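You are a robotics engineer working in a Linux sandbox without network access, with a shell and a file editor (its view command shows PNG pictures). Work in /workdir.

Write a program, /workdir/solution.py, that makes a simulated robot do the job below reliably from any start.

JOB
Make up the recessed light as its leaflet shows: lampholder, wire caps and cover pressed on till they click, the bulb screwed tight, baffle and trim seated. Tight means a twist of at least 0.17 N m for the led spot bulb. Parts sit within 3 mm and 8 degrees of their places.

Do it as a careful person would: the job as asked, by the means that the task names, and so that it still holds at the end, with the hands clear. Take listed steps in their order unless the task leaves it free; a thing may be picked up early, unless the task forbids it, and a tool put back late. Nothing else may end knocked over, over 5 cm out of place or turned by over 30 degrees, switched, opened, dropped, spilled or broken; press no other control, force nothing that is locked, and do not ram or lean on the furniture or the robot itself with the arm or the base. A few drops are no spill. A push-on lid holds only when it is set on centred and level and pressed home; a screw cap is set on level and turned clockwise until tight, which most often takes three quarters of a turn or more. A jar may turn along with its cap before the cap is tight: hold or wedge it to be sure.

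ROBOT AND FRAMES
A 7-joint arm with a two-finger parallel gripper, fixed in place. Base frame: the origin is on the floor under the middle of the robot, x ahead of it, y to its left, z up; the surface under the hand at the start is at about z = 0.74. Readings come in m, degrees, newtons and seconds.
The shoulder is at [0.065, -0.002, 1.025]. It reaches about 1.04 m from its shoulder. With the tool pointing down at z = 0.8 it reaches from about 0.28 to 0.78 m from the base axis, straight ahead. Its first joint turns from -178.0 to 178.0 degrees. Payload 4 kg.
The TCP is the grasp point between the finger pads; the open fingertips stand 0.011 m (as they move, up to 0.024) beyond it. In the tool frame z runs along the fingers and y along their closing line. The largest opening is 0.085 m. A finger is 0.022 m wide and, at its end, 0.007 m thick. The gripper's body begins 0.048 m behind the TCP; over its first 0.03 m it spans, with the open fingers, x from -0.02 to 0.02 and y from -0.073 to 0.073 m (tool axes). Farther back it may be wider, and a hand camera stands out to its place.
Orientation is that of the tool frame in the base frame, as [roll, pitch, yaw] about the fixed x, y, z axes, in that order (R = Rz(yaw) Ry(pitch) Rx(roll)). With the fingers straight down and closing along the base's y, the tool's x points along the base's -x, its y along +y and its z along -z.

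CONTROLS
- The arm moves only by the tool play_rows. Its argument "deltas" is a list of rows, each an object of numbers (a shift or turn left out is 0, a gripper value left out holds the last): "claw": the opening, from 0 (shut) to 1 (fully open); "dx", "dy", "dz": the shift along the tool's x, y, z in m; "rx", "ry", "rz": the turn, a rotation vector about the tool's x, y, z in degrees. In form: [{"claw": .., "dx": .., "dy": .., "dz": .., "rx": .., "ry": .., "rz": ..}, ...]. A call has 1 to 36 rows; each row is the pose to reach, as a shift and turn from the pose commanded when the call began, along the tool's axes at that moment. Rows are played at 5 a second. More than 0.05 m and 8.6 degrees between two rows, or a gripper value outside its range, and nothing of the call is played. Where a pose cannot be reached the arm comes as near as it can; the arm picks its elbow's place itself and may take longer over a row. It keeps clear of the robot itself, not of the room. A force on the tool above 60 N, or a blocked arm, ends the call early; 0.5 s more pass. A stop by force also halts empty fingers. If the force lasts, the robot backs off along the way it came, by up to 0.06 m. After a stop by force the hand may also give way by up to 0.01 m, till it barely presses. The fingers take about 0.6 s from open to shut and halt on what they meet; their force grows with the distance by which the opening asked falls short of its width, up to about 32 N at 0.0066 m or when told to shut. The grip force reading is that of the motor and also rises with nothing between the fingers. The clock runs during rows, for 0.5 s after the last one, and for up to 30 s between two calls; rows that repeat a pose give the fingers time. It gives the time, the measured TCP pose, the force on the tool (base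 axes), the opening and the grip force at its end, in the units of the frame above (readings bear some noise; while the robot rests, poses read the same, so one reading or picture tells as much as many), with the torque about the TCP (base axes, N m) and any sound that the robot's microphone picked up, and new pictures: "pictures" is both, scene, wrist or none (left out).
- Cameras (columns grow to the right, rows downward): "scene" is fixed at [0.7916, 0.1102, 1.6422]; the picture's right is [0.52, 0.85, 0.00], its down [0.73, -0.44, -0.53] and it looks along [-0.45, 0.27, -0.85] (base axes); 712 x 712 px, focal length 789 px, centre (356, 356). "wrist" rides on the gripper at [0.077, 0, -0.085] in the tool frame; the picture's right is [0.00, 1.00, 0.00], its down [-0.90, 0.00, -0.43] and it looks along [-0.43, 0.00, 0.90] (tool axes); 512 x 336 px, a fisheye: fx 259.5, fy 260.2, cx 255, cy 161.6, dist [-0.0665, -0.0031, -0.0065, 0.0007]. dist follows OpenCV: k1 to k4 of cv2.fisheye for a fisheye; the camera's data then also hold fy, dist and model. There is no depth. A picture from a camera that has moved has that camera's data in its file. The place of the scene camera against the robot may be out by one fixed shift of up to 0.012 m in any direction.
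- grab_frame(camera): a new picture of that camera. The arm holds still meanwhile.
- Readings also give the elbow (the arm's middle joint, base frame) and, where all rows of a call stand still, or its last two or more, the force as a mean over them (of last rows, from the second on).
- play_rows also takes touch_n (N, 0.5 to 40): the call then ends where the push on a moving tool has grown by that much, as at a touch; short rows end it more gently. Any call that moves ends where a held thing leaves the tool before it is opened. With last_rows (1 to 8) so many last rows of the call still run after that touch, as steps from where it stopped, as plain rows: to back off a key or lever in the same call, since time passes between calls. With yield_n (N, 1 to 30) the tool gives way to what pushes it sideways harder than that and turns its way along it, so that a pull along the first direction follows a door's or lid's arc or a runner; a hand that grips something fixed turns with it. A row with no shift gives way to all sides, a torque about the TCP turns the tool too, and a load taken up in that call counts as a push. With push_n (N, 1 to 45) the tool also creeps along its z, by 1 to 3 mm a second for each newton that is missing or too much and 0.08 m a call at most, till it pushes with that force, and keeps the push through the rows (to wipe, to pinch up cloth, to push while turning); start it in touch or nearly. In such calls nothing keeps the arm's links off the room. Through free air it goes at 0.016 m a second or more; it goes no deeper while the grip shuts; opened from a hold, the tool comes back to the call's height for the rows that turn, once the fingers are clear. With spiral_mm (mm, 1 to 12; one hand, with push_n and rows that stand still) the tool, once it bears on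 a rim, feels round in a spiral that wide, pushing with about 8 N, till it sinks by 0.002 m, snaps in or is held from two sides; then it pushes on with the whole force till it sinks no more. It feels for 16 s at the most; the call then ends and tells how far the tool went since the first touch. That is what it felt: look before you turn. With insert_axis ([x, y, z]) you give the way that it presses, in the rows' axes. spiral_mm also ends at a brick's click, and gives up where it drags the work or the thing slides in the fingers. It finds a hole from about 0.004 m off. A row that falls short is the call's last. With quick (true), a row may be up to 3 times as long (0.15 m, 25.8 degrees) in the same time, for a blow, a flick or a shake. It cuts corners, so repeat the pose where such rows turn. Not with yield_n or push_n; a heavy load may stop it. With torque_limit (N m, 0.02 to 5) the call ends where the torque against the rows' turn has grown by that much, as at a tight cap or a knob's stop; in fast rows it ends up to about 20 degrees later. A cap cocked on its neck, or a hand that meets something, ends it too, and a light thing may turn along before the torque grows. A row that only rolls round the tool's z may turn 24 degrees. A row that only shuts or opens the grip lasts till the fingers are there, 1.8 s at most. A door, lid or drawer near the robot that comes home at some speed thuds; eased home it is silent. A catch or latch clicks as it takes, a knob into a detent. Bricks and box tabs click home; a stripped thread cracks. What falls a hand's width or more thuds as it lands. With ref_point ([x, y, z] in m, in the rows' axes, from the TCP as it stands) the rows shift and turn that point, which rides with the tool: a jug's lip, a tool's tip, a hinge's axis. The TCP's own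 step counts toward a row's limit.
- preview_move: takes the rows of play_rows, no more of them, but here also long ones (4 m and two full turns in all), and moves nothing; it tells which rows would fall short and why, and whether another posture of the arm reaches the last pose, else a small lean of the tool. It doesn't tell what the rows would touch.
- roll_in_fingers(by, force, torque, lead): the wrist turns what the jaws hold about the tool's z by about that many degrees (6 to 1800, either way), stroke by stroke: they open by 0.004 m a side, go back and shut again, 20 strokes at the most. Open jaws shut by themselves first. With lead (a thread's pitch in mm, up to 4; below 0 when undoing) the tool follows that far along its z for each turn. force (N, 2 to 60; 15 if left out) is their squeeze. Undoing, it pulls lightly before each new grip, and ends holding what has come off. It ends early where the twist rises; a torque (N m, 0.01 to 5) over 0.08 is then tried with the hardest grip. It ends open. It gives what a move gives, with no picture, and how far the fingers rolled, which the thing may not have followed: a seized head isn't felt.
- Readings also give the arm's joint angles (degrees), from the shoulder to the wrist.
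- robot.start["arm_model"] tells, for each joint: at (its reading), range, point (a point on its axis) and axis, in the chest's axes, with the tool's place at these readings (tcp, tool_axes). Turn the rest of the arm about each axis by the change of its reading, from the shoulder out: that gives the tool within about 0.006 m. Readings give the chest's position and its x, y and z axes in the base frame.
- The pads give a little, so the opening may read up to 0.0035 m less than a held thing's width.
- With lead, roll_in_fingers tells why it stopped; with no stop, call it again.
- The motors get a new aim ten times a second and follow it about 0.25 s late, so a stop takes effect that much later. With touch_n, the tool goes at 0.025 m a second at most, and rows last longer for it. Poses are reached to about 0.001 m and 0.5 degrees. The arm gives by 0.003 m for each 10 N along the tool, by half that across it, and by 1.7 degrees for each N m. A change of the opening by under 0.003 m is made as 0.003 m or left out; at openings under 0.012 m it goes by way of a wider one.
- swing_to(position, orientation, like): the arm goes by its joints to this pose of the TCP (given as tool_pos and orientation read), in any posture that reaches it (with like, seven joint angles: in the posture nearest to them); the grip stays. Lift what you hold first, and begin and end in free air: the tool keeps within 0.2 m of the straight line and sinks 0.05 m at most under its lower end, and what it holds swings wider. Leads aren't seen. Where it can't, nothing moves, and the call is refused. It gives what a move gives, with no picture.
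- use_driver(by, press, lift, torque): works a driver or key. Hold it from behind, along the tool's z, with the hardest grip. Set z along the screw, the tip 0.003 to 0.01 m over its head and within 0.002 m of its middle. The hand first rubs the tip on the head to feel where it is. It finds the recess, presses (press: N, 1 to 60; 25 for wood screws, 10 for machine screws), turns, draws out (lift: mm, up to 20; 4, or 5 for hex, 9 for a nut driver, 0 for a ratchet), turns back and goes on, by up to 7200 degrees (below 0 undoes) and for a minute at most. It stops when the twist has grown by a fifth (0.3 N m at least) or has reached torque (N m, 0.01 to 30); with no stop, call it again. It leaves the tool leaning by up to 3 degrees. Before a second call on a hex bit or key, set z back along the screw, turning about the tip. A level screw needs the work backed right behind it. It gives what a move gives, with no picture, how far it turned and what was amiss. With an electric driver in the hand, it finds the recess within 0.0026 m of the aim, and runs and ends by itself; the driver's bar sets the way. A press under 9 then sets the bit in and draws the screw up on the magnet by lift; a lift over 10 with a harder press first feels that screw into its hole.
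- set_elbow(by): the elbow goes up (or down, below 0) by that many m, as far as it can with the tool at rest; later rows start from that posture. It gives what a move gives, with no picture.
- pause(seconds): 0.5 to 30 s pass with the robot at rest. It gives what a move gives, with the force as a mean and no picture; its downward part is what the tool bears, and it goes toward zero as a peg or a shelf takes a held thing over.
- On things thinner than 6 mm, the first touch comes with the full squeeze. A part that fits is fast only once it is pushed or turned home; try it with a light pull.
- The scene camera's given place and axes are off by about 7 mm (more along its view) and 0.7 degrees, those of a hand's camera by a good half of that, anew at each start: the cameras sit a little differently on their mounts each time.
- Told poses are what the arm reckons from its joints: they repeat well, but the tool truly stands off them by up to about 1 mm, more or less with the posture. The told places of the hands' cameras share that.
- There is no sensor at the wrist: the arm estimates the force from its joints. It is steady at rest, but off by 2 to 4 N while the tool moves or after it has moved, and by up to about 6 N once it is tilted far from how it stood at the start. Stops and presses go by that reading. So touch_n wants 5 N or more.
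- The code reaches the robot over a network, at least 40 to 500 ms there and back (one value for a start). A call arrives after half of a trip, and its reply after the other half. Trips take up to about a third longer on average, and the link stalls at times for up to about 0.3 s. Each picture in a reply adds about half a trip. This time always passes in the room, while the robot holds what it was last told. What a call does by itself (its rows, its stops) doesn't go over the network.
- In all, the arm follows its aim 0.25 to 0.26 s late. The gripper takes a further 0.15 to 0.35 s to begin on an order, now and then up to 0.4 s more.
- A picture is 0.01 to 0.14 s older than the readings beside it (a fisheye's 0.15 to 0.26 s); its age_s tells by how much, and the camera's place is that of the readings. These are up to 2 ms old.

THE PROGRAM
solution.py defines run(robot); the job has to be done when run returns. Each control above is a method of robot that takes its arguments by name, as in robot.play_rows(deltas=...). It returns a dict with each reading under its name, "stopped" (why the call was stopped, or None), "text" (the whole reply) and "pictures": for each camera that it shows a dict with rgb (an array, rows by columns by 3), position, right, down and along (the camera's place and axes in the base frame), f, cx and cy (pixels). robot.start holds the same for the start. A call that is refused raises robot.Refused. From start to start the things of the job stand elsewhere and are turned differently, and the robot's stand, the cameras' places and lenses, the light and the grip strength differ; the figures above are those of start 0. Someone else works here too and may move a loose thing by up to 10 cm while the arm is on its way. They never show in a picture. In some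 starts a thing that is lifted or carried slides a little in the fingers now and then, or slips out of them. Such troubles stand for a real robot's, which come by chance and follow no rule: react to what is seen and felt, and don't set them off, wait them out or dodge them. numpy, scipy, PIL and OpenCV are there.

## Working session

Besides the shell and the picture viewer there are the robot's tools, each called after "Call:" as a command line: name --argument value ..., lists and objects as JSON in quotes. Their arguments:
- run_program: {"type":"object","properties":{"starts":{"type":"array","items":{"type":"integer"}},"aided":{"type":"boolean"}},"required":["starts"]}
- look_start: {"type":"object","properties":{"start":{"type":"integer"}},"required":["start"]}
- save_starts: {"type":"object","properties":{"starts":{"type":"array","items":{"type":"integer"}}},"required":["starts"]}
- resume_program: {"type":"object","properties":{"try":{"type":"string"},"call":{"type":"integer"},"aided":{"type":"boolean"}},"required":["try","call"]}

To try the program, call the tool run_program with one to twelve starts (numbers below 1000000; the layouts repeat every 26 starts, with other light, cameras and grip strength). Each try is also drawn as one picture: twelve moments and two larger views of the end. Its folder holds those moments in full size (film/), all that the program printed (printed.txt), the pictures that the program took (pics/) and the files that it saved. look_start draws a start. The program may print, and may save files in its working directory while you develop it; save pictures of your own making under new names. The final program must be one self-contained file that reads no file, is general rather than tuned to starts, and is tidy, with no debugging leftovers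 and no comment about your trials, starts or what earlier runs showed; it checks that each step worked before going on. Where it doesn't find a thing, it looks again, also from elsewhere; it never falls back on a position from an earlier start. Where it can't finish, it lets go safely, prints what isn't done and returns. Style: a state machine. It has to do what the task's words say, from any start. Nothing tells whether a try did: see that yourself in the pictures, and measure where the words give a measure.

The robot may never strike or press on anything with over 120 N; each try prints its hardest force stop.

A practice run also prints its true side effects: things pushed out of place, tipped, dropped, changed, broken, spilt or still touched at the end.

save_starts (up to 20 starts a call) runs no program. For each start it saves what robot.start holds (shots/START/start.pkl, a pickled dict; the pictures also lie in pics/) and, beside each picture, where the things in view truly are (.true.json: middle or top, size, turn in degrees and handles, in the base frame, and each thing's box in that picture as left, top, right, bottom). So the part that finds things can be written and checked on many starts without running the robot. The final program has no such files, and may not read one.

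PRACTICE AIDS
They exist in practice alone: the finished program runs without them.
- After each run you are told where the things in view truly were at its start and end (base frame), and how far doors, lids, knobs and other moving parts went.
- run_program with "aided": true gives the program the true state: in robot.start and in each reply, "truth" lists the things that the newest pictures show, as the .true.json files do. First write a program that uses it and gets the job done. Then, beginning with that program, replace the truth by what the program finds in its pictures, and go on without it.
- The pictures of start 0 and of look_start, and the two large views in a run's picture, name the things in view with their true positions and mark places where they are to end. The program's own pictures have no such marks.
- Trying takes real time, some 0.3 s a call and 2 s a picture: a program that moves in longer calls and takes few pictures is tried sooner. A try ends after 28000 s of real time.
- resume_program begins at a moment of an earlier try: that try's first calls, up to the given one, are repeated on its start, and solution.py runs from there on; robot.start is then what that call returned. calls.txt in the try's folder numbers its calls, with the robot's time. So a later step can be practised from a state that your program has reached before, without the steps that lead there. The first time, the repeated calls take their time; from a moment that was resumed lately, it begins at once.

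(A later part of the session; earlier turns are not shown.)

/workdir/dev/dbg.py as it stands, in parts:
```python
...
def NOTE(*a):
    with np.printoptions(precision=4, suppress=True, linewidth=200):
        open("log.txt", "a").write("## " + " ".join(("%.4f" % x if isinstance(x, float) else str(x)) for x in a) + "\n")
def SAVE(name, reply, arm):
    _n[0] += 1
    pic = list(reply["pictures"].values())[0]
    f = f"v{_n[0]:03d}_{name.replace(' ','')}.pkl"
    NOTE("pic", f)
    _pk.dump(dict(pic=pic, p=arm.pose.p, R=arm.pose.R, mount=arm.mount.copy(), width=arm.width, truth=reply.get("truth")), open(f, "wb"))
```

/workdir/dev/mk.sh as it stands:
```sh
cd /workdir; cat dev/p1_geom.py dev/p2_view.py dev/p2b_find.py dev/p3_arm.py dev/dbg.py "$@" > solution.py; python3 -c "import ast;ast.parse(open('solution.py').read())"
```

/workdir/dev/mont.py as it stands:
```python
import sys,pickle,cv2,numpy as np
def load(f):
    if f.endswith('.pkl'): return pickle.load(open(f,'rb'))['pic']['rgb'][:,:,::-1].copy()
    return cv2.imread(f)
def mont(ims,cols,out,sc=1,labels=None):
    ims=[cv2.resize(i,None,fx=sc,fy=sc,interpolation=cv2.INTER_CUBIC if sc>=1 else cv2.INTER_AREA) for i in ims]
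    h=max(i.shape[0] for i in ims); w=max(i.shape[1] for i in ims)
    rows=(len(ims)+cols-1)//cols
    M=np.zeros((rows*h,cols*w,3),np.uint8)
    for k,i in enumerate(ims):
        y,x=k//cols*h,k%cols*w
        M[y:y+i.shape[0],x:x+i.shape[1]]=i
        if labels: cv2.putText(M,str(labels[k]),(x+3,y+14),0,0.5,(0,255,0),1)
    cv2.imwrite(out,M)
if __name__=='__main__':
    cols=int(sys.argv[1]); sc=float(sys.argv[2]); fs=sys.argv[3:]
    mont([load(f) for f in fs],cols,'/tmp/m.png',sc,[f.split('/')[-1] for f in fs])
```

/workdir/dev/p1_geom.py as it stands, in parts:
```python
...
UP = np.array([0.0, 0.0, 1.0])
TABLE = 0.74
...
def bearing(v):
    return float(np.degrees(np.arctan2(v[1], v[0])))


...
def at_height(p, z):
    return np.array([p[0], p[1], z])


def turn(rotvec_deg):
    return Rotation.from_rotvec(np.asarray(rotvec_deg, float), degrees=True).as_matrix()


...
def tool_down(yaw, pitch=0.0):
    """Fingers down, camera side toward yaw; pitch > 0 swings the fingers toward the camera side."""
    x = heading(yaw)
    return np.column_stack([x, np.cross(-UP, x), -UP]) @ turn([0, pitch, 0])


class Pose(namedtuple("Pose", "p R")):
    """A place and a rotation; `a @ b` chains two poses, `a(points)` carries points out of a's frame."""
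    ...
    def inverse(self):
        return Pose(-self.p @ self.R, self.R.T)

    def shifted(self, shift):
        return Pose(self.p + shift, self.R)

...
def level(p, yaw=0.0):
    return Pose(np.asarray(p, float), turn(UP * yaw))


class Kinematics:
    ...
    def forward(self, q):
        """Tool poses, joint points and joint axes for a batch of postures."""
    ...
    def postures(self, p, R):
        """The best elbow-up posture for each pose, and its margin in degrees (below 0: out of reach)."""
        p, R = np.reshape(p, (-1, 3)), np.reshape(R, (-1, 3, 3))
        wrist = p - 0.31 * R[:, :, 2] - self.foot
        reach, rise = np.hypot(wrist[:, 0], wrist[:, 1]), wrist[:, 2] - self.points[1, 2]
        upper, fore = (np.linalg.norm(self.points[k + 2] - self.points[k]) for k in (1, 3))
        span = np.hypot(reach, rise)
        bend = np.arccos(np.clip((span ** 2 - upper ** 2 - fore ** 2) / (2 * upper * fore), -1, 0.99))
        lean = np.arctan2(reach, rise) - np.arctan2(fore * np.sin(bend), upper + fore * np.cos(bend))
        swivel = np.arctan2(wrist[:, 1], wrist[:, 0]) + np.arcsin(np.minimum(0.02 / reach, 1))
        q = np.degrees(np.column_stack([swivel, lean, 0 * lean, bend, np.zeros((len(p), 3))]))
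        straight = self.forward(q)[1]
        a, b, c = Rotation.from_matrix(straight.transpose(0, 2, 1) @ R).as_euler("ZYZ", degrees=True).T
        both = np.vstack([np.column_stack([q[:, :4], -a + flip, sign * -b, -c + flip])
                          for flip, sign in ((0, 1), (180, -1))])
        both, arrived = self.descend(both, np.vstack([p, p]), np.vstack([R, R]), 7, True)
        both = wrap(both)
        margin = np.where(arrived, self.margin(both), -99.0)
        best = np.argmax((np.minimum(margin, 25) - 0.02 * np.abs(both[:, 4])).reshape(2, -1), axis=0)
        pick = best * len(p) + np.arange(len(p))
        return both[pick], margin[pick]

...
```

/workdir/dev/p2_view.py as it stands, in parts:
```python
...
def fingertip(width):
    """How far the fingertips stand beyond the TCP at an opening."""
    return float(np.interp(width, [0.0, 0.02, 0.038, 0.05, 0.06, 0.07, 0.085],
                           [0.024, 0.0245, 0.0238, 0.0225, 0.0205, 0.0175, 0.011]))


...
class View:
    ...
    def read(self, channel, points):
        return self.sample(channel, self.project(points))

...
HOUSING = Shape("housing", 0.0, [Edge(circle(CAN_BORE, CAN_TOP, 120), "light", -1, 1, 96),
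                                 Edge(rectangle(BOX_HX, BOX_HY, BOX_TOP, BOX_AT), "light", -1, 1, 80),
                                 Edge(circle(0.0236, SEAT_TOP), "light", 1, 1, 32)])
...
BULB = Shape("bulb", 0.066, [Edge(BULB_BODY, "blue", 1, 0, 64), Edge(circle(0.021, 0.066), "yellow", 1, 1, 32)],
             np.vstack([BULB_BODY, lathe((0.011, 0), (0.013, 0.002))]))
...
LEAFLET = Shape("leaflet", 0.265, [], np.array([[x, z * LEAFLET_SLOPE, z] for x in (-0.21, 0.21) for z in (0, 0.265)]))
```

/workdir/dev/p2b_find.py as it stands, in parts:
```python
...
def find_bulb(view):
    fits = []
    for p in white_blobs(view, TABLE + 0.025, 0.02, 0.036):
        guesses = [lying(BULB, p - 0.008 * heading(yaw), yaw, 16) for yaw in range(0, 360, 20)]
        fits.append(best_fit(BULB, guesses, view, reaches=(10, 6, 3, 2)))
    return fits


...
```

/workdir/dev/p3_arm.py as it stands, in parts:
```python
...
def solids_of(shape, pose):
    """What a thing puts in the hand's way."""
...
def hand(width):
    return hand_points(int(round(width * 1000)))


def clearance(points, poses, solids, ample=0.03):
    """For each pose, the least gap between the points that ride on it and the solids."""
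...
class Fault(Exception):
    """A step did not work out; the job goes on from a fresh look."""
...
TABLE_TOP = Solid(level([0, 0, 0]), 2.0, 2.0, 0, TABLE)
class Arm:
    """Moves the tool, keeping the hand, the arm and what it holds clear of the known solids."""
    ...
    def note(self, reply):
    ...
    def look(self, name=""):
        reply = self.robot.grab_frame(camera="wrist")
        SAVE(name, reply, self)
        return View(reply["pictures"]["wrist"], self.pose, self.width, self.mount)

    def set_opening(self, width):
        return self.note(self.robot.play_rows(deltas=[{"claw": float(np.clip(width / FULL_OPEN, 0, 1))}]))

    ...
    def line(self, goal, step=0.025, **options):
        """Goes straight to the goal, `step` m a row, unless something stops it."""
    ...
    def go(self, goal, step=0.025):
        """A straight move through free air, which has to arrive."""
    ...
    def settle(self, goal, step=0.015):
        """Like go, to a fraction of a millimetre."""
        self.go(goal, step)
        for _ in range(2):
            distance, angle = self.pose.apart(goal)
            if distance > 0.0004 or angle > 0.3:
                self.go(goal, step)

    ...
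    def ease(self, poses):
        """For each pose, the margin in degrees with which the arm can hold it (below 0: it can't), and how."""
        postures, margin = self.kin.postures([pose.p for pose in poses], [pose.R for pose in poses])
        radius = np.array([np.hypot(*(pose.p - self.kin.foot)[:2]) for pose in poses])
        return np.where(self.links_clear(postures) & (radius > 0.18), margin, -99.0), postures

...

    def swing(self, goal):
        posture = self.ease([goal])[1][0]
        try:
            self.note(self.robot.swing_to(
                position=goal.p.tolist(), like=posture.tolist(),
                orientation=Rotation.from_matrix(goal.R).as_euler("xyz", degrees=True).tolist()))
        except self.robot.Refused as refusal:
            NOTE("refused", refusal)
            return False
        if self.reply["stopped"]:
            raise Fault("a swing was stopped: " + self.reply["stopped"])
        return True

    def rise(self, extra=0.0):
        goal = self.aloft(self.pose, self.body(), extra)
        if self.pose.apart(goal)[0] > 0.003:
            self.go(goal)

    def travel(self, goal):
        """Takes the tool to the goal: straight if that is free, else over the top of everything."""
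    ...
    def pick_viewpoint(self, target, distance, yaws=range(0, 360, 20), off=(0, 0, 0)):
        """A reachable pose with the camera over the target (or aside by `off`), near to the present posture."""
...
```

View /tmp/m.png

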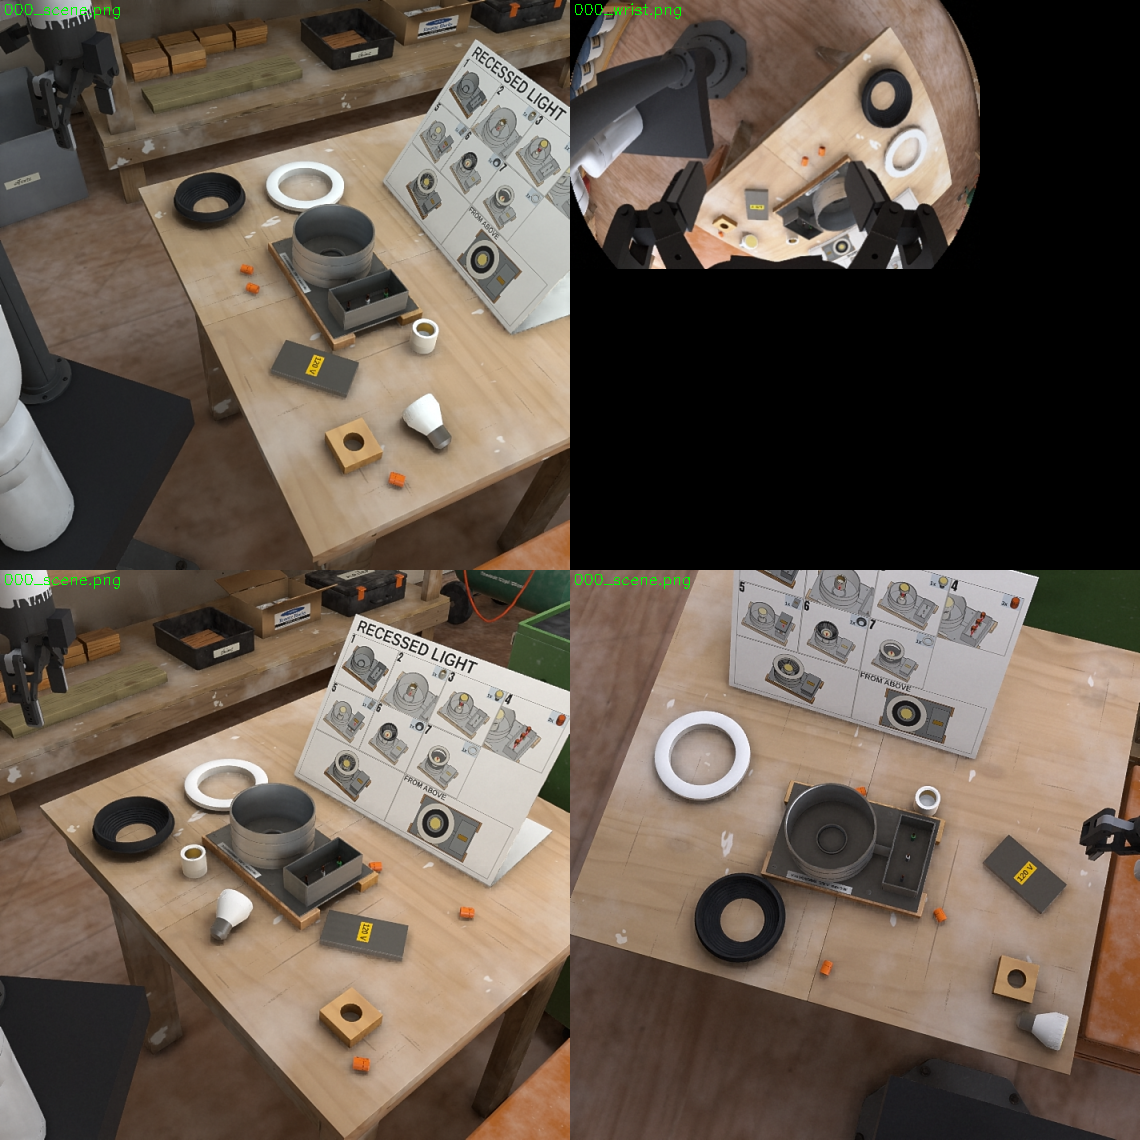

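```bash
cd /workdir; cat > /tmp/a.py <<'E'
import sys; sys.path.insert(0,'/workdir/dev')
from lib import *
for i,px in ((0,(72,226)),(20,(44/0.8,380/0.8))):
    c=pickle.load(open(f'/workdir/shots/{i}/start.pkl','rb'))['pictures']['scene']
    r=c['along']+c['right']*(px[0]-c['cx'])/c['f']+c['down']*(px[1]-c['cy'])/c['f']
    for z in (0.7,0.74): print(i,c['position']+r*(z-c['position'][2])/r[2])
import re,json
D={}
for d in sorted(glob.glob('/workdir/runs/00[789]_start*'),key=lambda s:int(s.split('start')[-1])):
    i=int(d.split('start')[-1])
    m=re.search(r'## H \[(.*?)\] (\S+) (\S+) \[(.*)\]',open(d+'/log.txt').read())
    if not m: continue
    H=level([float(x) for x in m[1].split()],float(m[2])); mount=np.array([float(x) for x in m[4].split()])
    T={}
    for f in sorted(glob.glob(d+'/v*.pkl')):
        for t in pickle.load(open(f,'rb'))['truth']: T[(t['name'],tuple(np.round(t['centre'],2)))]=t
    D[i]=dict(dir=d,H=(H.p,H.R),mount=mount,truth=list(T.values()))
    s=f'{i:2d} r{np.hypot(*(H.p[:2]-(0.06,0))):.2f} '
    for t in sorted(T.values(),key=lambda t:t['name']):
        q=H.inverse()(t['centre'])
        s+=f"{t['name'].split()[-1][:4]}({q[0]*1000:.0f},{q[1]*1000:.0f}) "
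    print(s)
pickle.dump(D,open('/workdir/dev/D.pkl','wb'))
E
python3 /tmp/a.py
```

```text
0 [-0.1439  0.1601  0.7   ]
0 [-0.1042  0.1579  0.74  ]
20 [-0.0864  0.2153  0.7   ]
20 [-0.0586  0.1944  0.74  ]
 0 r0.60 bulb(237,-98) baff(-162,-147) ring(-215,55) lamp(-19,111) cap(184,-34) cap(129,-133) cap(272,-191) leaf(-60,295) cove(273,7) 
 1 r0.58 bulb(373,17) baff(-223,-144) ring(-206,81) lamp(166,-180) cap(73,96) cap(248,-209) cap(329,-185) leaf(116,279) cove(257,3) 
 2 r0.61 bulb(334,51) baff(-140,-130) ring(-200,104) lamp(-4,-119) cap(64,-106) cap(286,-176) cap(229,58) leaf(37,320) cove(203,-38) 
 3 r0.64 bulb(210,-170) baff(-146,-140) ring(-197,61) lamp(221,-63) cap(327,43) cap(110,-153) cap(283,-167) leaf(-57,306) cove(316,172) 
 4 r0.58 bulb(170,-160) baff(-158,-103) ring(-206,101) lamp(87,-107) cap(347,-43) cap(372,-168) cap(101,-169) leaf(129,297) cove(300,72) 
 5 r0.58 bulb(421,-113) baff(-201,-120) ring(-245,85) lamp(112,127) cap(198,-98) cap(32,-154) cap(131,-114) leaf(-6,289) cove(310,210) 
 6 r0.57 bulb(361,-186) baff(-98,-150) ring(-237,84) lamp(124,99) cap(186,-66) cap(44,-187) cap(19,91) leaf(-23,301) cove(296,31) 
 7 r0.59 bulb(-28,-123) baff(-253,-115) ring(-213,100) lamp(213,53) cap(-31,95) cap(115,-116) cap(248,-178) leaf(155,298) cove(267,-66) 
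 8 r0.61 bulb(73,-146) baff(-205,-163) ring(-225,49) lamp(375,-87) cap(197,69) cap(201,-184) cap(247,-148) leaf(-24,293) cove(247,-37) 
 9 r0.61 bulb(-92,-124) baff(-225,-141) ring(-235,84) lamp(368,-70) cap(80,-186) cap(195,86) cap(85,92) leaf(68,313) cove(240,-121) 
10 r0.63 bulb(211,-92) baff(-137,-118) ring(-250,66) lamp(103,-139) cap(356,-189) cap(12,-112) cap(282,-94) leaf(-31,307) cove(239,21) 
11 r0.58 bulb(203,-186) baff(-156,-159) ring(-236,68) lamp(224,73) cap(88,132) cap(-61,145) cap(147,-130) leaf(-51,286) cove(356,101) 
12 r0.58 bulb(49,-105) baff(-232,-100) ring(-240,96) lamp(361,-199) cap(124,91) cap(121,-142) cap(393,-14) leaf(-12,294) cove(293,183) 
13 r0.67 bulb(26,-171) baff(-223,-155) ring(-212,65) lamp(-76,-102) cap(316,-188) cap(226,31) cap(82,-94) leaf(117,317) cove(246,-78) 
14 r0.56 bulb(86,-153) baff(-178,-152) ring(-189,44) lamp(-44,-122) cap(291,129) cap(136,96) cap(370,-164) leaf(60,278) cove(226,-16) 
15 r0.52 bulb(4,-139) baff(-263,-147) ring(-253,56) lamp(178,-103) cap(-56,101) cap(370,-125) cap(318,17) leaf(-69,298) cove(219,0) 
16 r0.58 bulb(177,-107) baff(-143,-132) ring(-197,59) lamp(44,-193) cap(336,-171) cap(260,-205) cap(134,137) leaf(87,294) cove(355,85) 
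17 r0.53 bulb(-24,-138) baff(-231,-100) ring(-240,86) lamp(97,144) cap(86,-131) cap(206,101) cap(126,-137) leaf(53,299) cove(292,47) 
18 r0.59 bulb(361,-175) baff(-195,-117) ring(-266,118) lamp(255,48) cap(55,-133) cap(354,91) cap(352,-60) leaf(45,236) cove(242,-64) 
19 r0.53 bulb(180,117) baff(-111,-140) ring(-168,36) lamp(-26,102) cap(324,98) cap(235,-100) cap(242,-151) leaf(64,288) cove(124,-146) 
21 r0.67 bulb(318,-11) baff(-254,-139) ring(-201,64) lamp(213,-69) cap(223,55) cap(195,-143) cap(342,-70) leaf(-82,277) cove(300,159) 
22 r0.58 bulb(205,-172) baff(-115,-143) ring(-170,67) lamp(214,-79) cap(227,24) cap(313,-21) cap(375,-64) leaf(96,315) cove(253,130) 
23 r0.52 bulb(359,72) baff(-231,-126) ring(-196,37) lamp(118,99) cap(315,-68) cap(212,-116) cap(55,97) leaf(58,254) cove(261,55) 
24 r0.55 bulb(375,-40) baff(-117,-160) ring(-197,33) lamp(190,-22) cap(42,102) cap(245,-59) cap(346,-193) leaf(49,317) cove(264,116) 
25 r0.53 bulb(-15,-114) baff(-177,-124) ring(-180,89) lamp(103,-162) cap(58,-104) cap(165,144) cap(182,-59) leaf(43,298) cove(296,35) 
```

```bash
cd /workdir; cat > dev/xlib.py <<'E'

_D = _pk.load(open('/workdir/dev/D.pkl', 'rb'))
def setup(robot, i):
    a = Arm(robot); d = _D[i]
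    H = Pose(*d['H']); a.mount = d['mount']
    a.solids = solids_of(HOUSING, H) + solids_of(LEAFLET, H @ level([0, 0.2, 0]))
    T = {}
    for t in d['truth']: T.setdefault(t['name'].split()[-1], []).append(t)
    return a, H, T
def say(a, tag=''):
    keep = [l for l in a.reply["text"].split("\n") if not l.startswith(("chest", "elbow", "joint", "orient"))]
    print(tag, ' | '.join(keep).replace('tool_pos','p').replace('grip_',''))
def truth_of(a, name):
    r = a.robot.grab_frame(camera='wrist'); SAVE(name, r, a)
    out = [t for t in r['truth'] if name in t['name']]
    print('   truth', [(t['centre'], t['tilt'], t['yaw']) for t in out])
    return out
E
cat > dev/x2.py <<'E'

def run(robot):
    a,H,T=setup(robot,0)
    p=np.array(T['lampholder'][0]['centre'])
    R=tool_down(90)
    g=Pose(at_height(p,TABLE+0.038-0.018+fingertip(0.038)),R)
    a.travel(g.shifted(UP*0.07)); a.set_opening(0.056); a.look('pre')
    a.settle(g); say(a,'at')
    a.set_opening(0); say(a,'shut'); a.look('shut')
    a.go(g.shifted(UP*0.10)); a.look('up')
    h=Pose(at_height(H.p,g.p[2]+0.022),R)
    a.go(at_height(H.p,0) is None or Pose(at_height(H.p,g.p[2]+0.10),R))
    a.settle(h.shifted(UP*0.014)); say(a,'hover'); truth_of(a,'lampholder')
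    a.line(h.shifted(-UP*0.005),0.002,touch_n=6); say(a,'touch'); truth_of(a,'lampholder')
    for f in (12,20,30,42):
        a.note(robot.play_rows(deltas=[{}]*6,push_n=f)); say(a,f'push{f}')
    truth_of(a,'lampholder')
    a.set_opening(0.052); say(a,'open')
    a.go(a.pose.shifted(UP*0.08)); truth_of(a,'lampholder')
E
sh dev/mk.sh dev/xlib.py dev/x2.py
```

```text
(no output)
```

Call:
run_program --starts '[0]' --aided true

```text
start 0: the program ran to its end; ended at 36 s after 26 calls; force stops 0; side effects: none; picture: runs/010_start0/film.png
truly, at the start (base frame, m): light baffle middle [0.198, 0.374, 0.758], turned -52.0 degrees; light trim ring middle [0.145, 0.576, 0.749], turned -8.0 degrees; porcelain lampholder middle [0.341, 0.632, 0.759], turned -124.0 degrees; led spot bulb middle [0.597, 0.422, 0.76], turned 10.0 degrees; push-on wire cap middle [0.544, 0.486, 0.747], turned -115.0 degrees; push-on wire cap middle [0.489, 0.387, 0.747], turned 100.0 degrees; push-on wire cap middle [0.632, 0.329, 0.747], turned 121.0 degrees; splice cover middle [0.633, 0.527, 0.745], turned -171.0 degrees
truly, at the end (base frame, m): light baffle middle [0.198, 0.374, 0.758], turned -52.0 degrees; light trim ring middle [0.145, 0.576, 0.749], turned -8.0 degrees; porcelain lampholder middle [0.36, 0.52, 0.781], turned -128.0 degrees; led spot bulb middle [0.597, 0.422, 0.76], turned 10.0 degrees; push-on wire cap middle [0.544, 0.486, 0.747], turned -115.0 degrees; push-on wire cap middle [0.489, 0.387, 0.747], turned 100.0 degrees; push-on wire cap middle [0.632, 0.329, 0.747], turned 121.0 degrees; splice cover middle [0.633, 0.527, 0.745], turned -171.0 degrees; recessed light leaflet middle [0.3, 0.816, 0.873], turned -2.0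 degrees
at t: 9.2 | p: [0.3405, 0.6322, 0.7829] | force: [-1.2, 0.9, 1.4] | torque: [-0.18, -0.16, 0.04] | width: 0.0561 | force: 0.0
shut t: 11.5 | p: [0.3405, 0.6321, 0.7833] | force: [-2.1, 0.6, 2.5] | mean force: [-1.56, 1.12, 2.12] | torque: [-0.18, -0.31, 0.01] | width: 0.0381 | force: 31.7
hover t: 19.6 | p: [0.3592, 0.5204, 0.8201] | force: [-1.6, 1.2, 1.5] | torque: [-0.23, -0.17, -0.04] | width: 0.0376 | force: 31.0
   truth [([0.359, 0.52, 0.796], 0, -127.0)]
touch t: 22.4 | p: [0.36, 0.5207, 0.8067] | force: [-0.5, 2.8, 3.5] | torque: [-0.32, -0.13, 0.06] | width: 0.0376 | force: 30.8 | stopped in row 9: the force on the tool changed by as much as was asked; the commanded pose now lies on the row's line, as far along as the tool got
   truth [([0.36, 0.52, 0.782], 0, -127.0)]
push12 t: 24.4 | p: [0.3603, 0.5208, 0.8066] | force: [-1.9, 0.4, 11.2] | mean force: [-1.69, 0.75, 10.15] | torque: [-0.43, -0.06, 0.06] | width: 0.0376 | force: 30.7
push20 t: 26.2 | p: [0.3603, 0.5214, 0.8057] | force: [-2.3, -1.1, 19.0] | mean force: [-2.58, -1.2, 17.55] | torque: [-0.42, 0.02, 0.08] | width: 0.0376 | force: 31.1
push30 t: 28.1 | p: [0.3601, 0.5219, 0.7997] | force: [-6.4, -6.1, 30.0] | mean force: [-4.88, -4.65, 24.82] | torque: [-0.37, -0.04, 0.1] | width: 0.0376 | force: 31.0 | heard: snap
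push42 t: 29.9 | p: [0.36, 0.5224, 0.799] | force: [-8.7, -10.2, 42.2] | mean force: [-8.41, -9.52, 39.43] | torque: [-0.49, 0.12, 0.08] | width: 0.0376 | force: 30.9
   truth [([0.36, 0.52, 0.781], 0, -128.0)]
open t: 32.4 | p: [0.36, 0.5224, 0.7989] | force: [-1.4, 1.0, 2.8] | mean force: [-1.34, 1.23, 3.01] | torque: [-0.2, -0.17, -0.07] | width: 0.0528 | force: 0.0
   truth [([0.36, 0.52, 0.781], 0, -128.0)]
```

```bash
cd /workdir; tail -3 runs/010_start0/calls.txt | cut -c1-200; cat > dev/x3.py <<'E'

def run(robot):
    a,H,T=setup(robot,0)
    print([k for k in robot.start.keys()])
    a.set_opening(0.085)
    p=np.array(T['bulb'][0]['centre'])
    a.travel(a.pick_viewpoint(p,0.2)); v=a.look('bulb')
    f=max(find_bulb(v),key=lambda f:f.quality); B=f.pose
    print(f.quality,B(BULB.middle),B.axis)
    yaw=bearing(B.axis)
    best=[]
    for pitch in (50,40,30,20):
      for flip in (0,180):
        R=tool_down(yaw,-pitch)@turn([0,0,flip])
        c=B([0,0,0.055])
        g=Pose(c-R[:,2]*(fingertip(0.05)-0.014),R)
        grip=g.inverse()@B
        goals=[level(at_height(H.p,0.781),y)@grip.inverse() for y in range(0,360,15)]
        m=a.ease(goals)[0]; cl=clearance(hand(0.066),goals,a.solids)
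        k=np.argmax(np.minimum(m,25)*(cl>0.003))
        print(pitch,flip,a.ease([g])[0],clearance(hand(0.07),[g],[TABLE_TOP]),m[k],cl[k])
        if a.ease([g])[0]>12 and clearance(hand(0.07),[g],[TABLE_TOP])>0.002 and m[k]>12: best.append((g,goals[k],grip))
    g,goal,grip=best[0]
    a.travel(g.shifted(-0.07*g.axis)); a.set_opening(0.07); a.look('pre')
    a.settle(g); say(a,'at'); a.look('at')
    a.set_opening(0); say(a,'shut'); a.look('shut')
    a.go(g.shifted(UP*0.06)); truth_of(a,'bulb')
    a.load=grip(BULB.hull)
    a.travel(goal.shifted(UP*0.06)); 
    a.settle(goal.shifted(UP*0.024)); say(a,'hover'); truth_of(a,'bulb')
    a.line(goal.shifted(-UP*0.008),0.002,touch_n=6); say(a,'touch'); truth_of(a,'bulb')
    a.set_opening(0.066); say(a,'open'); truth_of(a,'bulb')
    a.load=np.zeros((0,3))
    a.go(a.pose.shifted(-0.06*a.pose.axis)); t=truth_of(a,'bulb')[0]
    top=t['centre'][2]+0.033
    g=Pose(at_height(H.p,top-0.017+fingertip(0.05)),tool_down(bearing(H.p-a.kin.foot)))
    a.travel(g.shifted(UP*0.04)); a.look('over'); a.settle(g)
    a.note(robot.roll_in_fingers(by=180,force=20,torque=0.22,lead=3.6)); say(a,'roll'); truth_of(a,'bulb')
E
sh dev/mk.sh dev/xlib.py dev/x3.py
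```

```text
24 34.0 s play_rows
25 35.2 s play_rows
26 35.4 s grab_frame
```

Call:
resume_program --try "010_start0" --call 25 --aided true

```text
start 0: the program crashed; ended at 66 s after 23 calls; force stops 0; side effects: cl lamp is still touched; picture: runs/011_start0/film.png
truly, at the start (base frame, m): light baffle middle [0.198, 0.374, 0.758], turned -52.0 degrees; light trim ring middle [0.145, 0.576, 0.749], turned -8.0 degrees; porcelain lampholder middle [0.341, 0.632, 0.759], turned -124.0 degrees; led spot bulb middle [0.597, 0.422, 0.76], turned 10.0 degrees; push-on wire cap middle [0.544, 0.486, 0.747], turned -115.0 degrees; push-on wire cap middle [0.489, 0.387, 0.747], turned 100.0 degrees; push-on wire cap middle [0.632, 0.329, 0.747], turned 121.0 degrees; splice cover middle [0.633, 0.527, 0.745], turned -171.0 degrees
truly, at the end (base frame, m): light baffle middle [0.198, 0.374, 0.758], turned -52.0 degrees; light trim ring middle [0.145, 0.576, 0.749], turned -8.0 degrees; led spot bulb middle [0.597, 0.421, 0.973], turned 22.0 degrees; push-on wire cap middle [0.544, 0.486, 0.747], turned -115.0 degrees; push-on wire cap middle [0.489, 0.387, 0.747], turned 100.0 degrees; push-on wire cap middle [0.632, 0.329, 0.747], turned 121.0 degrees; splice cover middle [0.633, 0.527, 0.745], turned -171.0 degrees
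['stopped', 'text', 't', 'tool_pos', 'orientation', 'force', 'torque', 'grip_width', 'grip_force', 'joint angles', 'elbow', "joints allow a turn about the tool's z of", 'chest position', 'chest axes', 'truth', 'pictures', 'arm_model']
0.703125 [0.59586599 0.42229895 0.76104116] [-0.9469731  -0.16512418  0.27563736]
50 0 [36.44396873] [0.0128936] 48.540263106603476 0.016609465155414456
50 180 [36.48128883] [0.0128936] 48.525354413989476 0.016609465155414442
40 0 [24.83768619] [0.01314012] 48.68423365207127 0.016600850856684172
40 180 [24.84549378] [0.01314012] 48.67078131250619 0.016600850856684172
30 0 [23.02595235] [0.01381095] 50.71063997623969 0.016456230594596666
30 180 [23.03597506] [0.01381095] 52.52205279485537 0.01645623059459677
20 0 [33.08924519] [0.01488573] 38.31852194743709 0.010754496805245274
20 180 [33.09633643] [0.01488573] 54.365992084968184 0.01075449680524515
at t: 58.1 | p: [0.5696, 0.4172, 0.7736] | force: [1.2, -2.1, 3.5] | torque: [0.37, 0.1, 0.09] | width: 0.07 | force: 0.0
shut t: 60.0 | p: [0.5677, 0.42, 0.7751] | force: [-0.8, 0.6, 4.5] | mean force: [-0.63, -0.25, 4.13] | torque: [0.14, -0.05, -0.07] | width: 0.0499 | force: 31.0
   truth [([0.598, 0.421, 0.814], 74, 22.0)]
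Traceback (most recent call last):
  File "solution.py", line 905, in run
    a.travel(goal.shifted(UP*0.06));
    ~~~~~~~~^^^^^^^^^^^^^^^^^^^^^^^
  File "solution.py", line 829, in travel
    raise Fault("the arm found no way to a pose")
<run_path>.Fault: the arm found no way to a pose
```

```bash
cd /workdir; cut -c1-420 runs/011_start0/log.txt; python3 dev/mont.py 3 1 runs/011_start0/v*.pkl
```

```text
t: 35.2 | p: [0.3602, 0.5229, 0.8783] | o: [179.9, -0.2, 90.3] | force: [-0.2, 0.6, 2.6] | torque: [-0.06, -0.06, 0.0] | width: 0.0528 | force: 0.0 | q: [66.9, 48.0, 14.6, 65.1, -11.7, 68.1, 37.7]
t: 36.5 | p: [0.3601, 0.5229, 0.8783] | o: [179.9, -0.2, 90.3] | force: [-0.3, 0.6, 2.5] | mean force: [-0.3, 0.63, 2.6] | torque: [-0.06, -0.08, 0.0] | width: 0.0851 | force: 0.1 | q: [66.9, 48.0, 14.6, 65.1, -11.7, 68.1, 37.7]
t: 39.6 | p: [0.5681, 0.3709, 0.8613] | o: [179.8, -11.7, 60.4] | force: [-1.4, 0.5, 2.8] | torque: [-0.08, -0.28, 0.02] | width: 0.0851 | force: 0.2 | q: [42.5, 45.8, 17.0, 75.0, -22.4, 52.0, 41.4]
## pic v001_bulb.pkl
t: 41.3 | p: [0.5677, 0.3712, 0.8885] | o: [179.7, -11.7, 60.4] | force: [-1.2, -1.8, 1.9] | torque: [0.31, -0.15, -0.07] | width: 0.0851 | force: 0.1 | q: [43.4, 44.1, 18.8, 73.2, -22.5, 55.7, 41.0]
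t: 50.9 | p: [0.5156, 0.4089, 0.8946] | o: [-180.0, 50.1, -170.0] | force: [-2.8, -0.1, -0.6] | torque: [0.07, -0.36, 0.09] | width: 0.0851 | force: 0.0 | q: [58.9, 37.9, 0.2, 109.2, -82.5, -35.4, -135.5]
t: 52.6 | p: [0.5158, 0.4079, 0.8174] | o: [-180.0, 50.1, -170.0] | force: [-1.0, 1.5, -1.9] | torque: [0.0, -0.38, 0.0] | width: 0.0851 | force: 0.2 | q: [58.0, 47.8, -0.9, 110.4, -68.0, -38.9, -153.0]
t: 54.0 | p: [0.5158, 0.408, 0.8174] | o: [-180.0, 50.1, -170.0] | force: [-1.1, 1.4, -2.0] | mean force: [-1.1, 1.36, -1.95] | torque: [0.01, -0.39, 0.01] | width: 0.0704 | force: 0.1 | q: [58.0, 47.8, -0.9, 110.4, -68.0, -38.9, -153.0]
## pic v002_pre.pkl
t: 56.0 | p: [0.5691, 0.4165, 0.7723] | o: [179.6, 49.6, -170.8] | force: [-0.9, -0.4, 1.8] | torque: [0.13, -0.03, 0.02] | width: 0.0704 | force: 0.1 | q: [53.5, 55.5, -0.1, 102.0, -63.7, -36.1, -153.5]
t: 57.1 | p: [0.5691, 0.4173, 0.773] | o: [179.7, 49.8, -170.4] | force: [0.7, -1.5, 2.1] | torque: [0.16, -0.01, 0.04] | width: 0.07 | force: 0.0 | q: [53.5, 55.5, -0.2, 102.1, -63.3, -36.3, -153.7]
t: 58.1 | p: [0.5696, 0.4172, 0.7736] | o: [-180.0, 50.3, -170.1] | force: [1.2, -2.1, 3.5] | torque: [0.37, 0.1, 0.09] | width: 0.07 | force: 0.0 | q: [53.6, 55.6, -0.1, 102.2, -62.8, -36.9, -154.1]
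## pic v003_at.pkl
t: 60.0 | p: [0.5677, 0.42, 0.7751] | o: [179.7, 50.4, -170.0] | force: [-0.8, 0.6, 4.5] | mean force: [-0.63, -0.25, 4.13] | torque: [0.14, -0.05, -0.07] | width: 0.0499 | force: 31.0 | q: [53.8, 55.5, -0.3, 102.3, -62.7, -36.9, -154.2]
## pic v004_shut.pkl
t: 61.7 | p: [0.5682, 0.4163, 0.8296] | o: [-179.1, 49.8, -169.5] | force: [-1.9, -1.5, -2.6] | torque: [0.2, -0.38, 0.22] | width: 0.0499 | force: 31.3 | q: [54.7, 48.4, 1.3, 102.7, -73.0, -33.2, -142.3]
## pic v005_bulb.pkl
t: 63.8 | p: [0.5671, 0.4164, 0.9479] | o: [-179.1, 49.9, -169.5] | force: [-1.8, 1.0, -1.7] | torque: [-0.01, -0.32, -0.04] | width: 0.0499 | force: 31.4 | q: [53.4, 35.3, -1.0, 99.4, -97.5, -33.4, -112.5]
## refused it found no way there; nothing moved
t: 65.1 | p: [0.5673, 0.4162, 0.9874] | o: [-179.0, 49.9, -169.4] | force: [-2.5, -0.3, -0.9] | torque: [0.12, -0.36, 0.05] | width: 0.0499 | force: 31.7 | q: [51.5, 31.8, -3.7, 96.9, -105.1, -35.9, -102.3]
## refused it found no way there; nothing moved
## refused it found no way there; nothing moved
## refused it found no way there; nothing moved
## refused it found no way there; nothing moved
```

View /tmp/m.png

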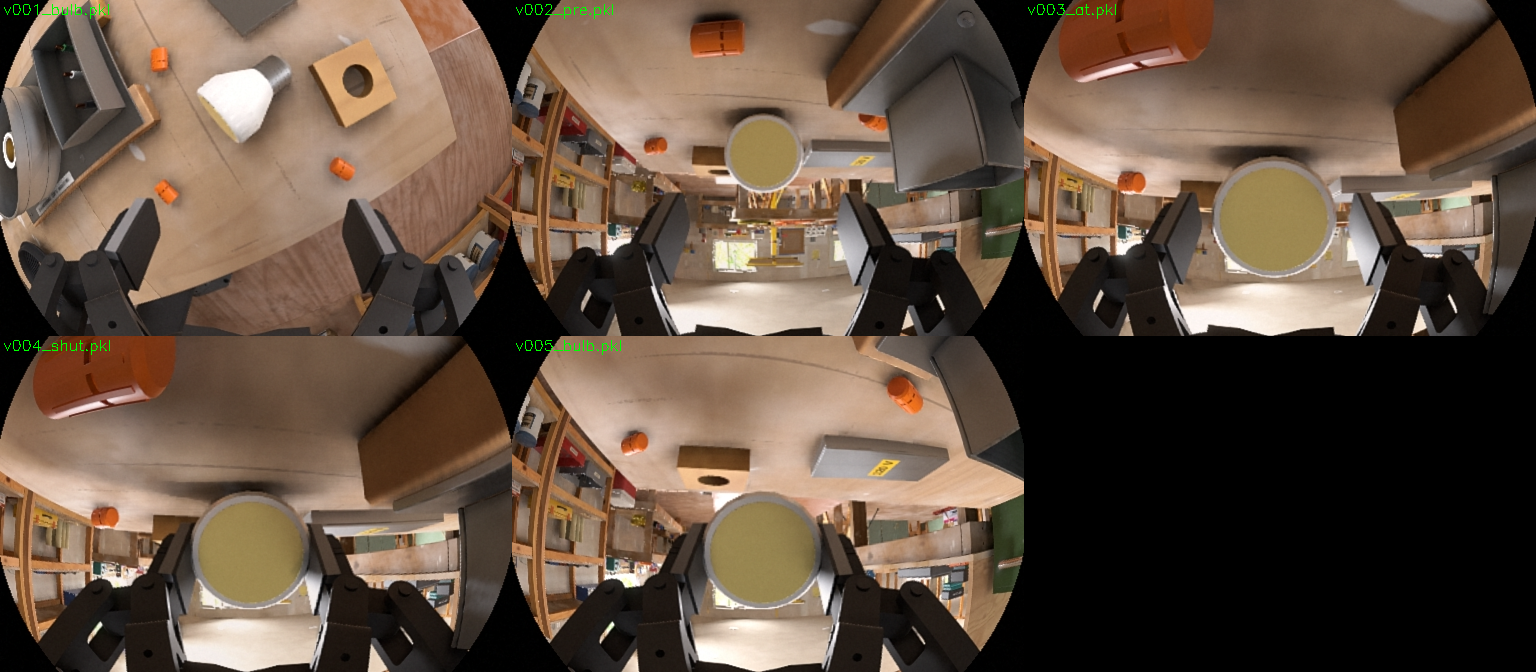

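```bash
cd /workdir; python3 - <<'E'
s=open('dev/p1_geom.py').read()
s=s.replace("best = np.argmax((np.minimum(margin, 25) - 0.02 * np.abs(both[:, 4])).reshape(2, -1), axis=0)",
"best = np.argmax((np.minimum(margin, 20) + 5 * (both[:, 5] > 0)).reshape(2, -1), axis=0)")
open('dev/p1_geom.py','w').write(s)
s=open('dev/p3_arm.py').read()
old=s[s.index("    def swing(self, goal):"):s.index("    def rise(")]
new='''    def swing_joints(self, posture, halvings=2):
        """Goes to a posture by the joints, in halves where the whole swing is refused."""
        p, R = (a[0] for a in self.kin.forward(posture[None])[:2])
        try:
            self.note(self.robot.swing_to(position=p.tolist(), like=posture.tolist(),
                                          orientation=Rotation.from_matrix(R).as_euler("xyz", degrees=True).tolist()))
        except self.robot.Refused as refusal:
            NOTE("refused", refusal, posture)
            return bool(halvings) and all(self.swing_joints(q, halvings - 1) for q in ((self.joints + posture) / 2, posture))
        if self.reply["stopped"]:
            raise Fault("a swing was stopped: " + self.reply["stopped"])
        return True

    def swing(self, goal):
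        return self.swing_joints(self.ease([goal])[1][0])

'''
s=s.replace(old,new)
open('dev/p3_arm.py','w').write(s)
s=open('dev/x3.py').read()
s=s.replace("for flip in (0,180):","for flip in (180,):").replace("clearance(hand(0.07),[g],[TABLE_TOP])","clearance(hand(0.07),[g],a.solids+[TABLE_TOP])").replace("    print([k for k in robot.start.keys()])\n","")
open('dev/x3.py','w').write(s)
E
sh dev/mk.sh dev/xlib.py dev/x3.py
```

```text
(no output)
```

Call:
resume_program --try "010_start0" --call 25 --aided true

```text
start 0: the program ran to its end; ended at 101 s after 36 calls; force stops 0; side effects: none; picture: runs/012_start0/film.png
truly, at the start (base frame, m): light baffle middle [0.198, 0.374, 0.758], turned -52.0 degrees; light trim ring middle [0.145, 0.576, 0.749], turned -8.0 degrees; porcelain lampholder middle [0.341, 0.632, 0.759], turned -124.0 degrees; led spot bulb middle [0.597, 0.422, 0.76], turned 10.0 degrees; push-on wire cap middle [0.544, 0.486, 0.747], turned -115.0 degrees; push-on wire cap middle [0.489, 0.387, 0.747], turned 100.0 degrees; push-on wire cap middle [0.632, 0.329, 0.747], turned 121.0 degrees; splice cover middle [0.633, 0.527, 0.745], turned -171.0 degrees
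truly, at the end (base frame, m): light baffle middle [0.198, 0.374, 0.758], turned -52.0 degrees; light trim ring middle [0.145, 0.576, 0.749], turned -8.0 degrees; porcelain lampholder middle [0.36, 0.52, 0.781], turned -128.0 degrees; led spot bulb middle [0.36, 0.52, 0.821], turned -9.0 degrees; push-on wire cap middle [0.544, 0.486, 0.747], turned -115.0 degrees; push-on wire cap middle [0.489, 0.387, 0.747], turned 100.0 degrees; push-on wire cap middle [0.632, 0.329, 0.747], turned 121.0 degrees; splice cover middle [0.633, 0.527, 0.745], turned -171.0 degrees; recessed light leaflet middle [0.3, 0.816, 0.873], turned -2.0 degrees
0.703125 [0.59587572 0.42223087 0.76104116] [-0.94747042 -0.16224626  0.27563736]
50 180 [21.52322575] [-0.00088145] 48.52535441398942 0.016609465155414428
40 180 [24.9553849] [0.00244539] 48.670781312506165 0.016600850856684307
30 180 [23.16884029] [0.01273981] 52.52205279485537 0.016456230594596655
20 180 [33.17513737] [0.01488573] 54.365992084968184 0.010754496805245145
at t: 56.3 | p: [0.5688, 0.4182, 0.7735] | force: [0.1, 1.0, -0.7] | torque: [-0.03, -0.06, -0.05] | width: 0.0704 | force: 0.0
shut t: 58.4 | p: [0.5688, 0.4182, 0.7736] | force: [-1.1, -0.1, 0.7] | mean force: [-0.72, 0.12, 0.46] | torque: [-0.08, -0.06, 0.07] | width: 0.0499 | force: 31.7
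   truth [([0.599, 0.422, 0.82], 74, 7.0)]
hover t: 76.9 | p: [0.3557, 0.5204, 0.8667] | force: [-3.3, 0.5, -0.9] | torque: [-0.04, -0.38, 0.02] | width: 0.0493 | force: 30.2
   truth [([0.359, 0.52, 0.835], 2, 171.0)]
touch t: 79.4 | p: [0.357, 0.5202, 0.8538] | force: [-1.3, 0.0, -1.2] | torque: [-0.13, -0.55, 0.1] | width: 0.0493 | force: 30.6 | stopped in row 8: the force on the tool changed by as much as was asked; the commanded pose now lies on the row's line, as far along as the tool got
   truth [([0.36, 0.52, 0.822], 0, 171.0)]
open t: 80.9 | p: [0.355, 0.5203, 0.8536] | force: [-1.0, 0.3, 0.0] | mean force: [-1.02, 0.14, -0.75] | torque: [0.07, -0.04, 0.06] | width: 0.066 | force: 0.1
   truth [([0.36, 0.52, 0.822], 0, 171.0)]
   truth [([0.36, 0.52, 0.822], 0, 171.0)]
roll t: 100.9 | p: [0.3604, 0.5205, 0.8586] | force: [-2.0, 2.6, 0.3] | mean force: [-1.98, 2.36, 0.32] | torque: [-0.34, -0.34, 0.07] | width: 0.0737 | force: 0.2 | fingers rolled: 180.0 | strokes: 2
   truth [([0.36, 0.52, 0.821], 0, -9.0)]
```

```bash
cd /workdir; cat > dev/x4.py <<'E'

def run(robot):
    a,H,T=setup(robot,0)
    for k in range(6):
        a.note(robot.roll_in_fingers(by=360,force=20,torque=0.22,lead=3.0)); say(a,'roll'); truth_of(a,'bulb')
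        print({k:v for k,v in a.reply.items() if k not in ('text','truth','pictures','chest axes','chest position','elbow','joint angles')})
        if a.reply['fingers rolled']<340: break
    a.go(a.pose.shifted(UP*0.05)); a.look('after')
E
sh dev/mk.sh dev/xlib.py dev/x4.py; tail -2 runs/012_start0/calls.txt; python3 dev/mont.py 3 1 runs/012_start0/v*.pkl
```

```text
60 100.9 s roll_in_fingers
61 101.0 s grab_frame
```

Call:
resume_program --try "012_start0" --call 60 --aided true

```text
start 0: the program ran to its end; ended at 197 s after 8 calls; force stops 0; side effects: none; picture: runs/013_start0/film.png
truly, at the start (base frame, m): light baffle middle [0.198, 0.374, 0.758], turned -52.0 degrees; light trim ring middle [0.145, 0.576, 0.749], turned -8.0 degrees; porcelain lampholder middle [0.341, 0.632, 0.759], turned -124.0 degrees; led spot bulb middle [0.597, 0.422, 0.76], turned 10.0 degrees; push-on wire cap middle [0.544, 0.486, 0.747], turned -115.0 degrees; push-on wire cap middle [0.489, 0.387, 0.747], turned 100.0 degrees; push-on wire cap middle [0.632, 0.329, 0.747], turned 121.0 degrees; splice cover middle [0.633, 0.527, 0.745], turned -171.0 degrees
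truly, at the end (base frame, m): light baffle middle [0.198, 0.374, 0.758], turned -52.0 degrees; light trim ring middle [0.145, 0.576, 0.749], turned -8.0 degrees; porcelain lampholder middle [0.36, 0.52, 0.781], turned -128.0 degrees; led spot bulb middle [0.36, 0.52, 0.812], turned -173.0 degrees; push-on wire cap middle [0.544, 0.486, 0.747], turned -115.0 degrees; push-on wire cap middle [0.489, 0.387, 0.747], turned 100.0 degrees; push-on wire cap middle [0.632, 0.329, 0.747], turned 121.0 degrees; splice cover middle [0.633, 0.527, 0.745], turned -171.0 degrees; recessed light leaflet middle [0.3, 0.816, 0.873], turned -2.0 degrees
roll t: 134.3 | p: [0.3602, 0.5195, 0.8593] | force: [-1.9, 2.4, 1.7] | mean force: [-2.0, 2.37, 1.67] | torque: [-0.28, -0.37, 0.06] | width: 0.0737 | force: 0.1 | fingers rolled: 360.0 | strokes: 3
   truth [([0.36, 0.52, 0.817], 0, -1.0)]
{'stopped': None, 't': 134.3, 'tool_pos': [0.3602, 0.5195, 0.8593], 'orientation': [179.8, 0.2, -119.9], 'force': [-1.9, 2.4, 1.7], 'mean force': [-2.0, 2.37, 1.67], 'torque': [-0.28, -0.37, 0.06], 'grip_width': 0.0737, 'grip_force': 0.1, 'fingers rolled': 360.0, 'strokes': 3}
roll t: 167.4 | p: [0.3598, 0.5204, 0.8562] | force: [-0.6, 1.6, 3.4] | mean force: [-0.5, 1.61, 3.35] | torque: [-0.21, 0.02, 0.14] | width: 0.0737 | force: 0.0 | fingers rolled: 360.0 | strokes: 3
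   truth [([0.36, 0.52, 0.813], 0, -1.0)]
{'stopped': None, 't': 167.4, 'tool_pos': [0.3598, 0.5204, 0.8562], 'orientation': [-179.6, 0.5, -120.1], 'force': [-0.6, 1.6, 3.4], 'mean force': [-0.5, 1.61, 3.35], 'torque': [-0.21, 0.02, 0.14], 'grip_width': 0.0737, 'grip_force': 0.0, 'fingers rolled': 360.0, 'strokes': 3}
roll t: 194.9 | p: [0.3604, 0.5197, 0.8546] | force: [0.1, -0.2, 0.8] | mean force: [-0.07, -0.08, 0.93] | torque: [0.04, -0.03, 0.06] | width: 0.0733 | force: 0.2 | fingers rolled: 143.0 | strokes: 3 | stopped: the twist at the wrist rose to the torque asked for
   truth [([0.36, 0.52, 0.812], 0, -173.0)]
{'stopped': 'the twist at the wrist rose to the torque asked for', 't': 194.9, 'tool_pos': [0.3604, 0.5197, 0.8546], 'orientation': [-179.8, 0.1, -52.0], 'force': [0.1, -0.2, 0.8], 'mean force': [-0.07, -0.08, 0.93], 'torque': [0.04, -0.03, 0.06], 'grip_width': 0.0733, 'grip_force': 0.2, 'fingers rolled': 143.0, 'strokes': 3}
```

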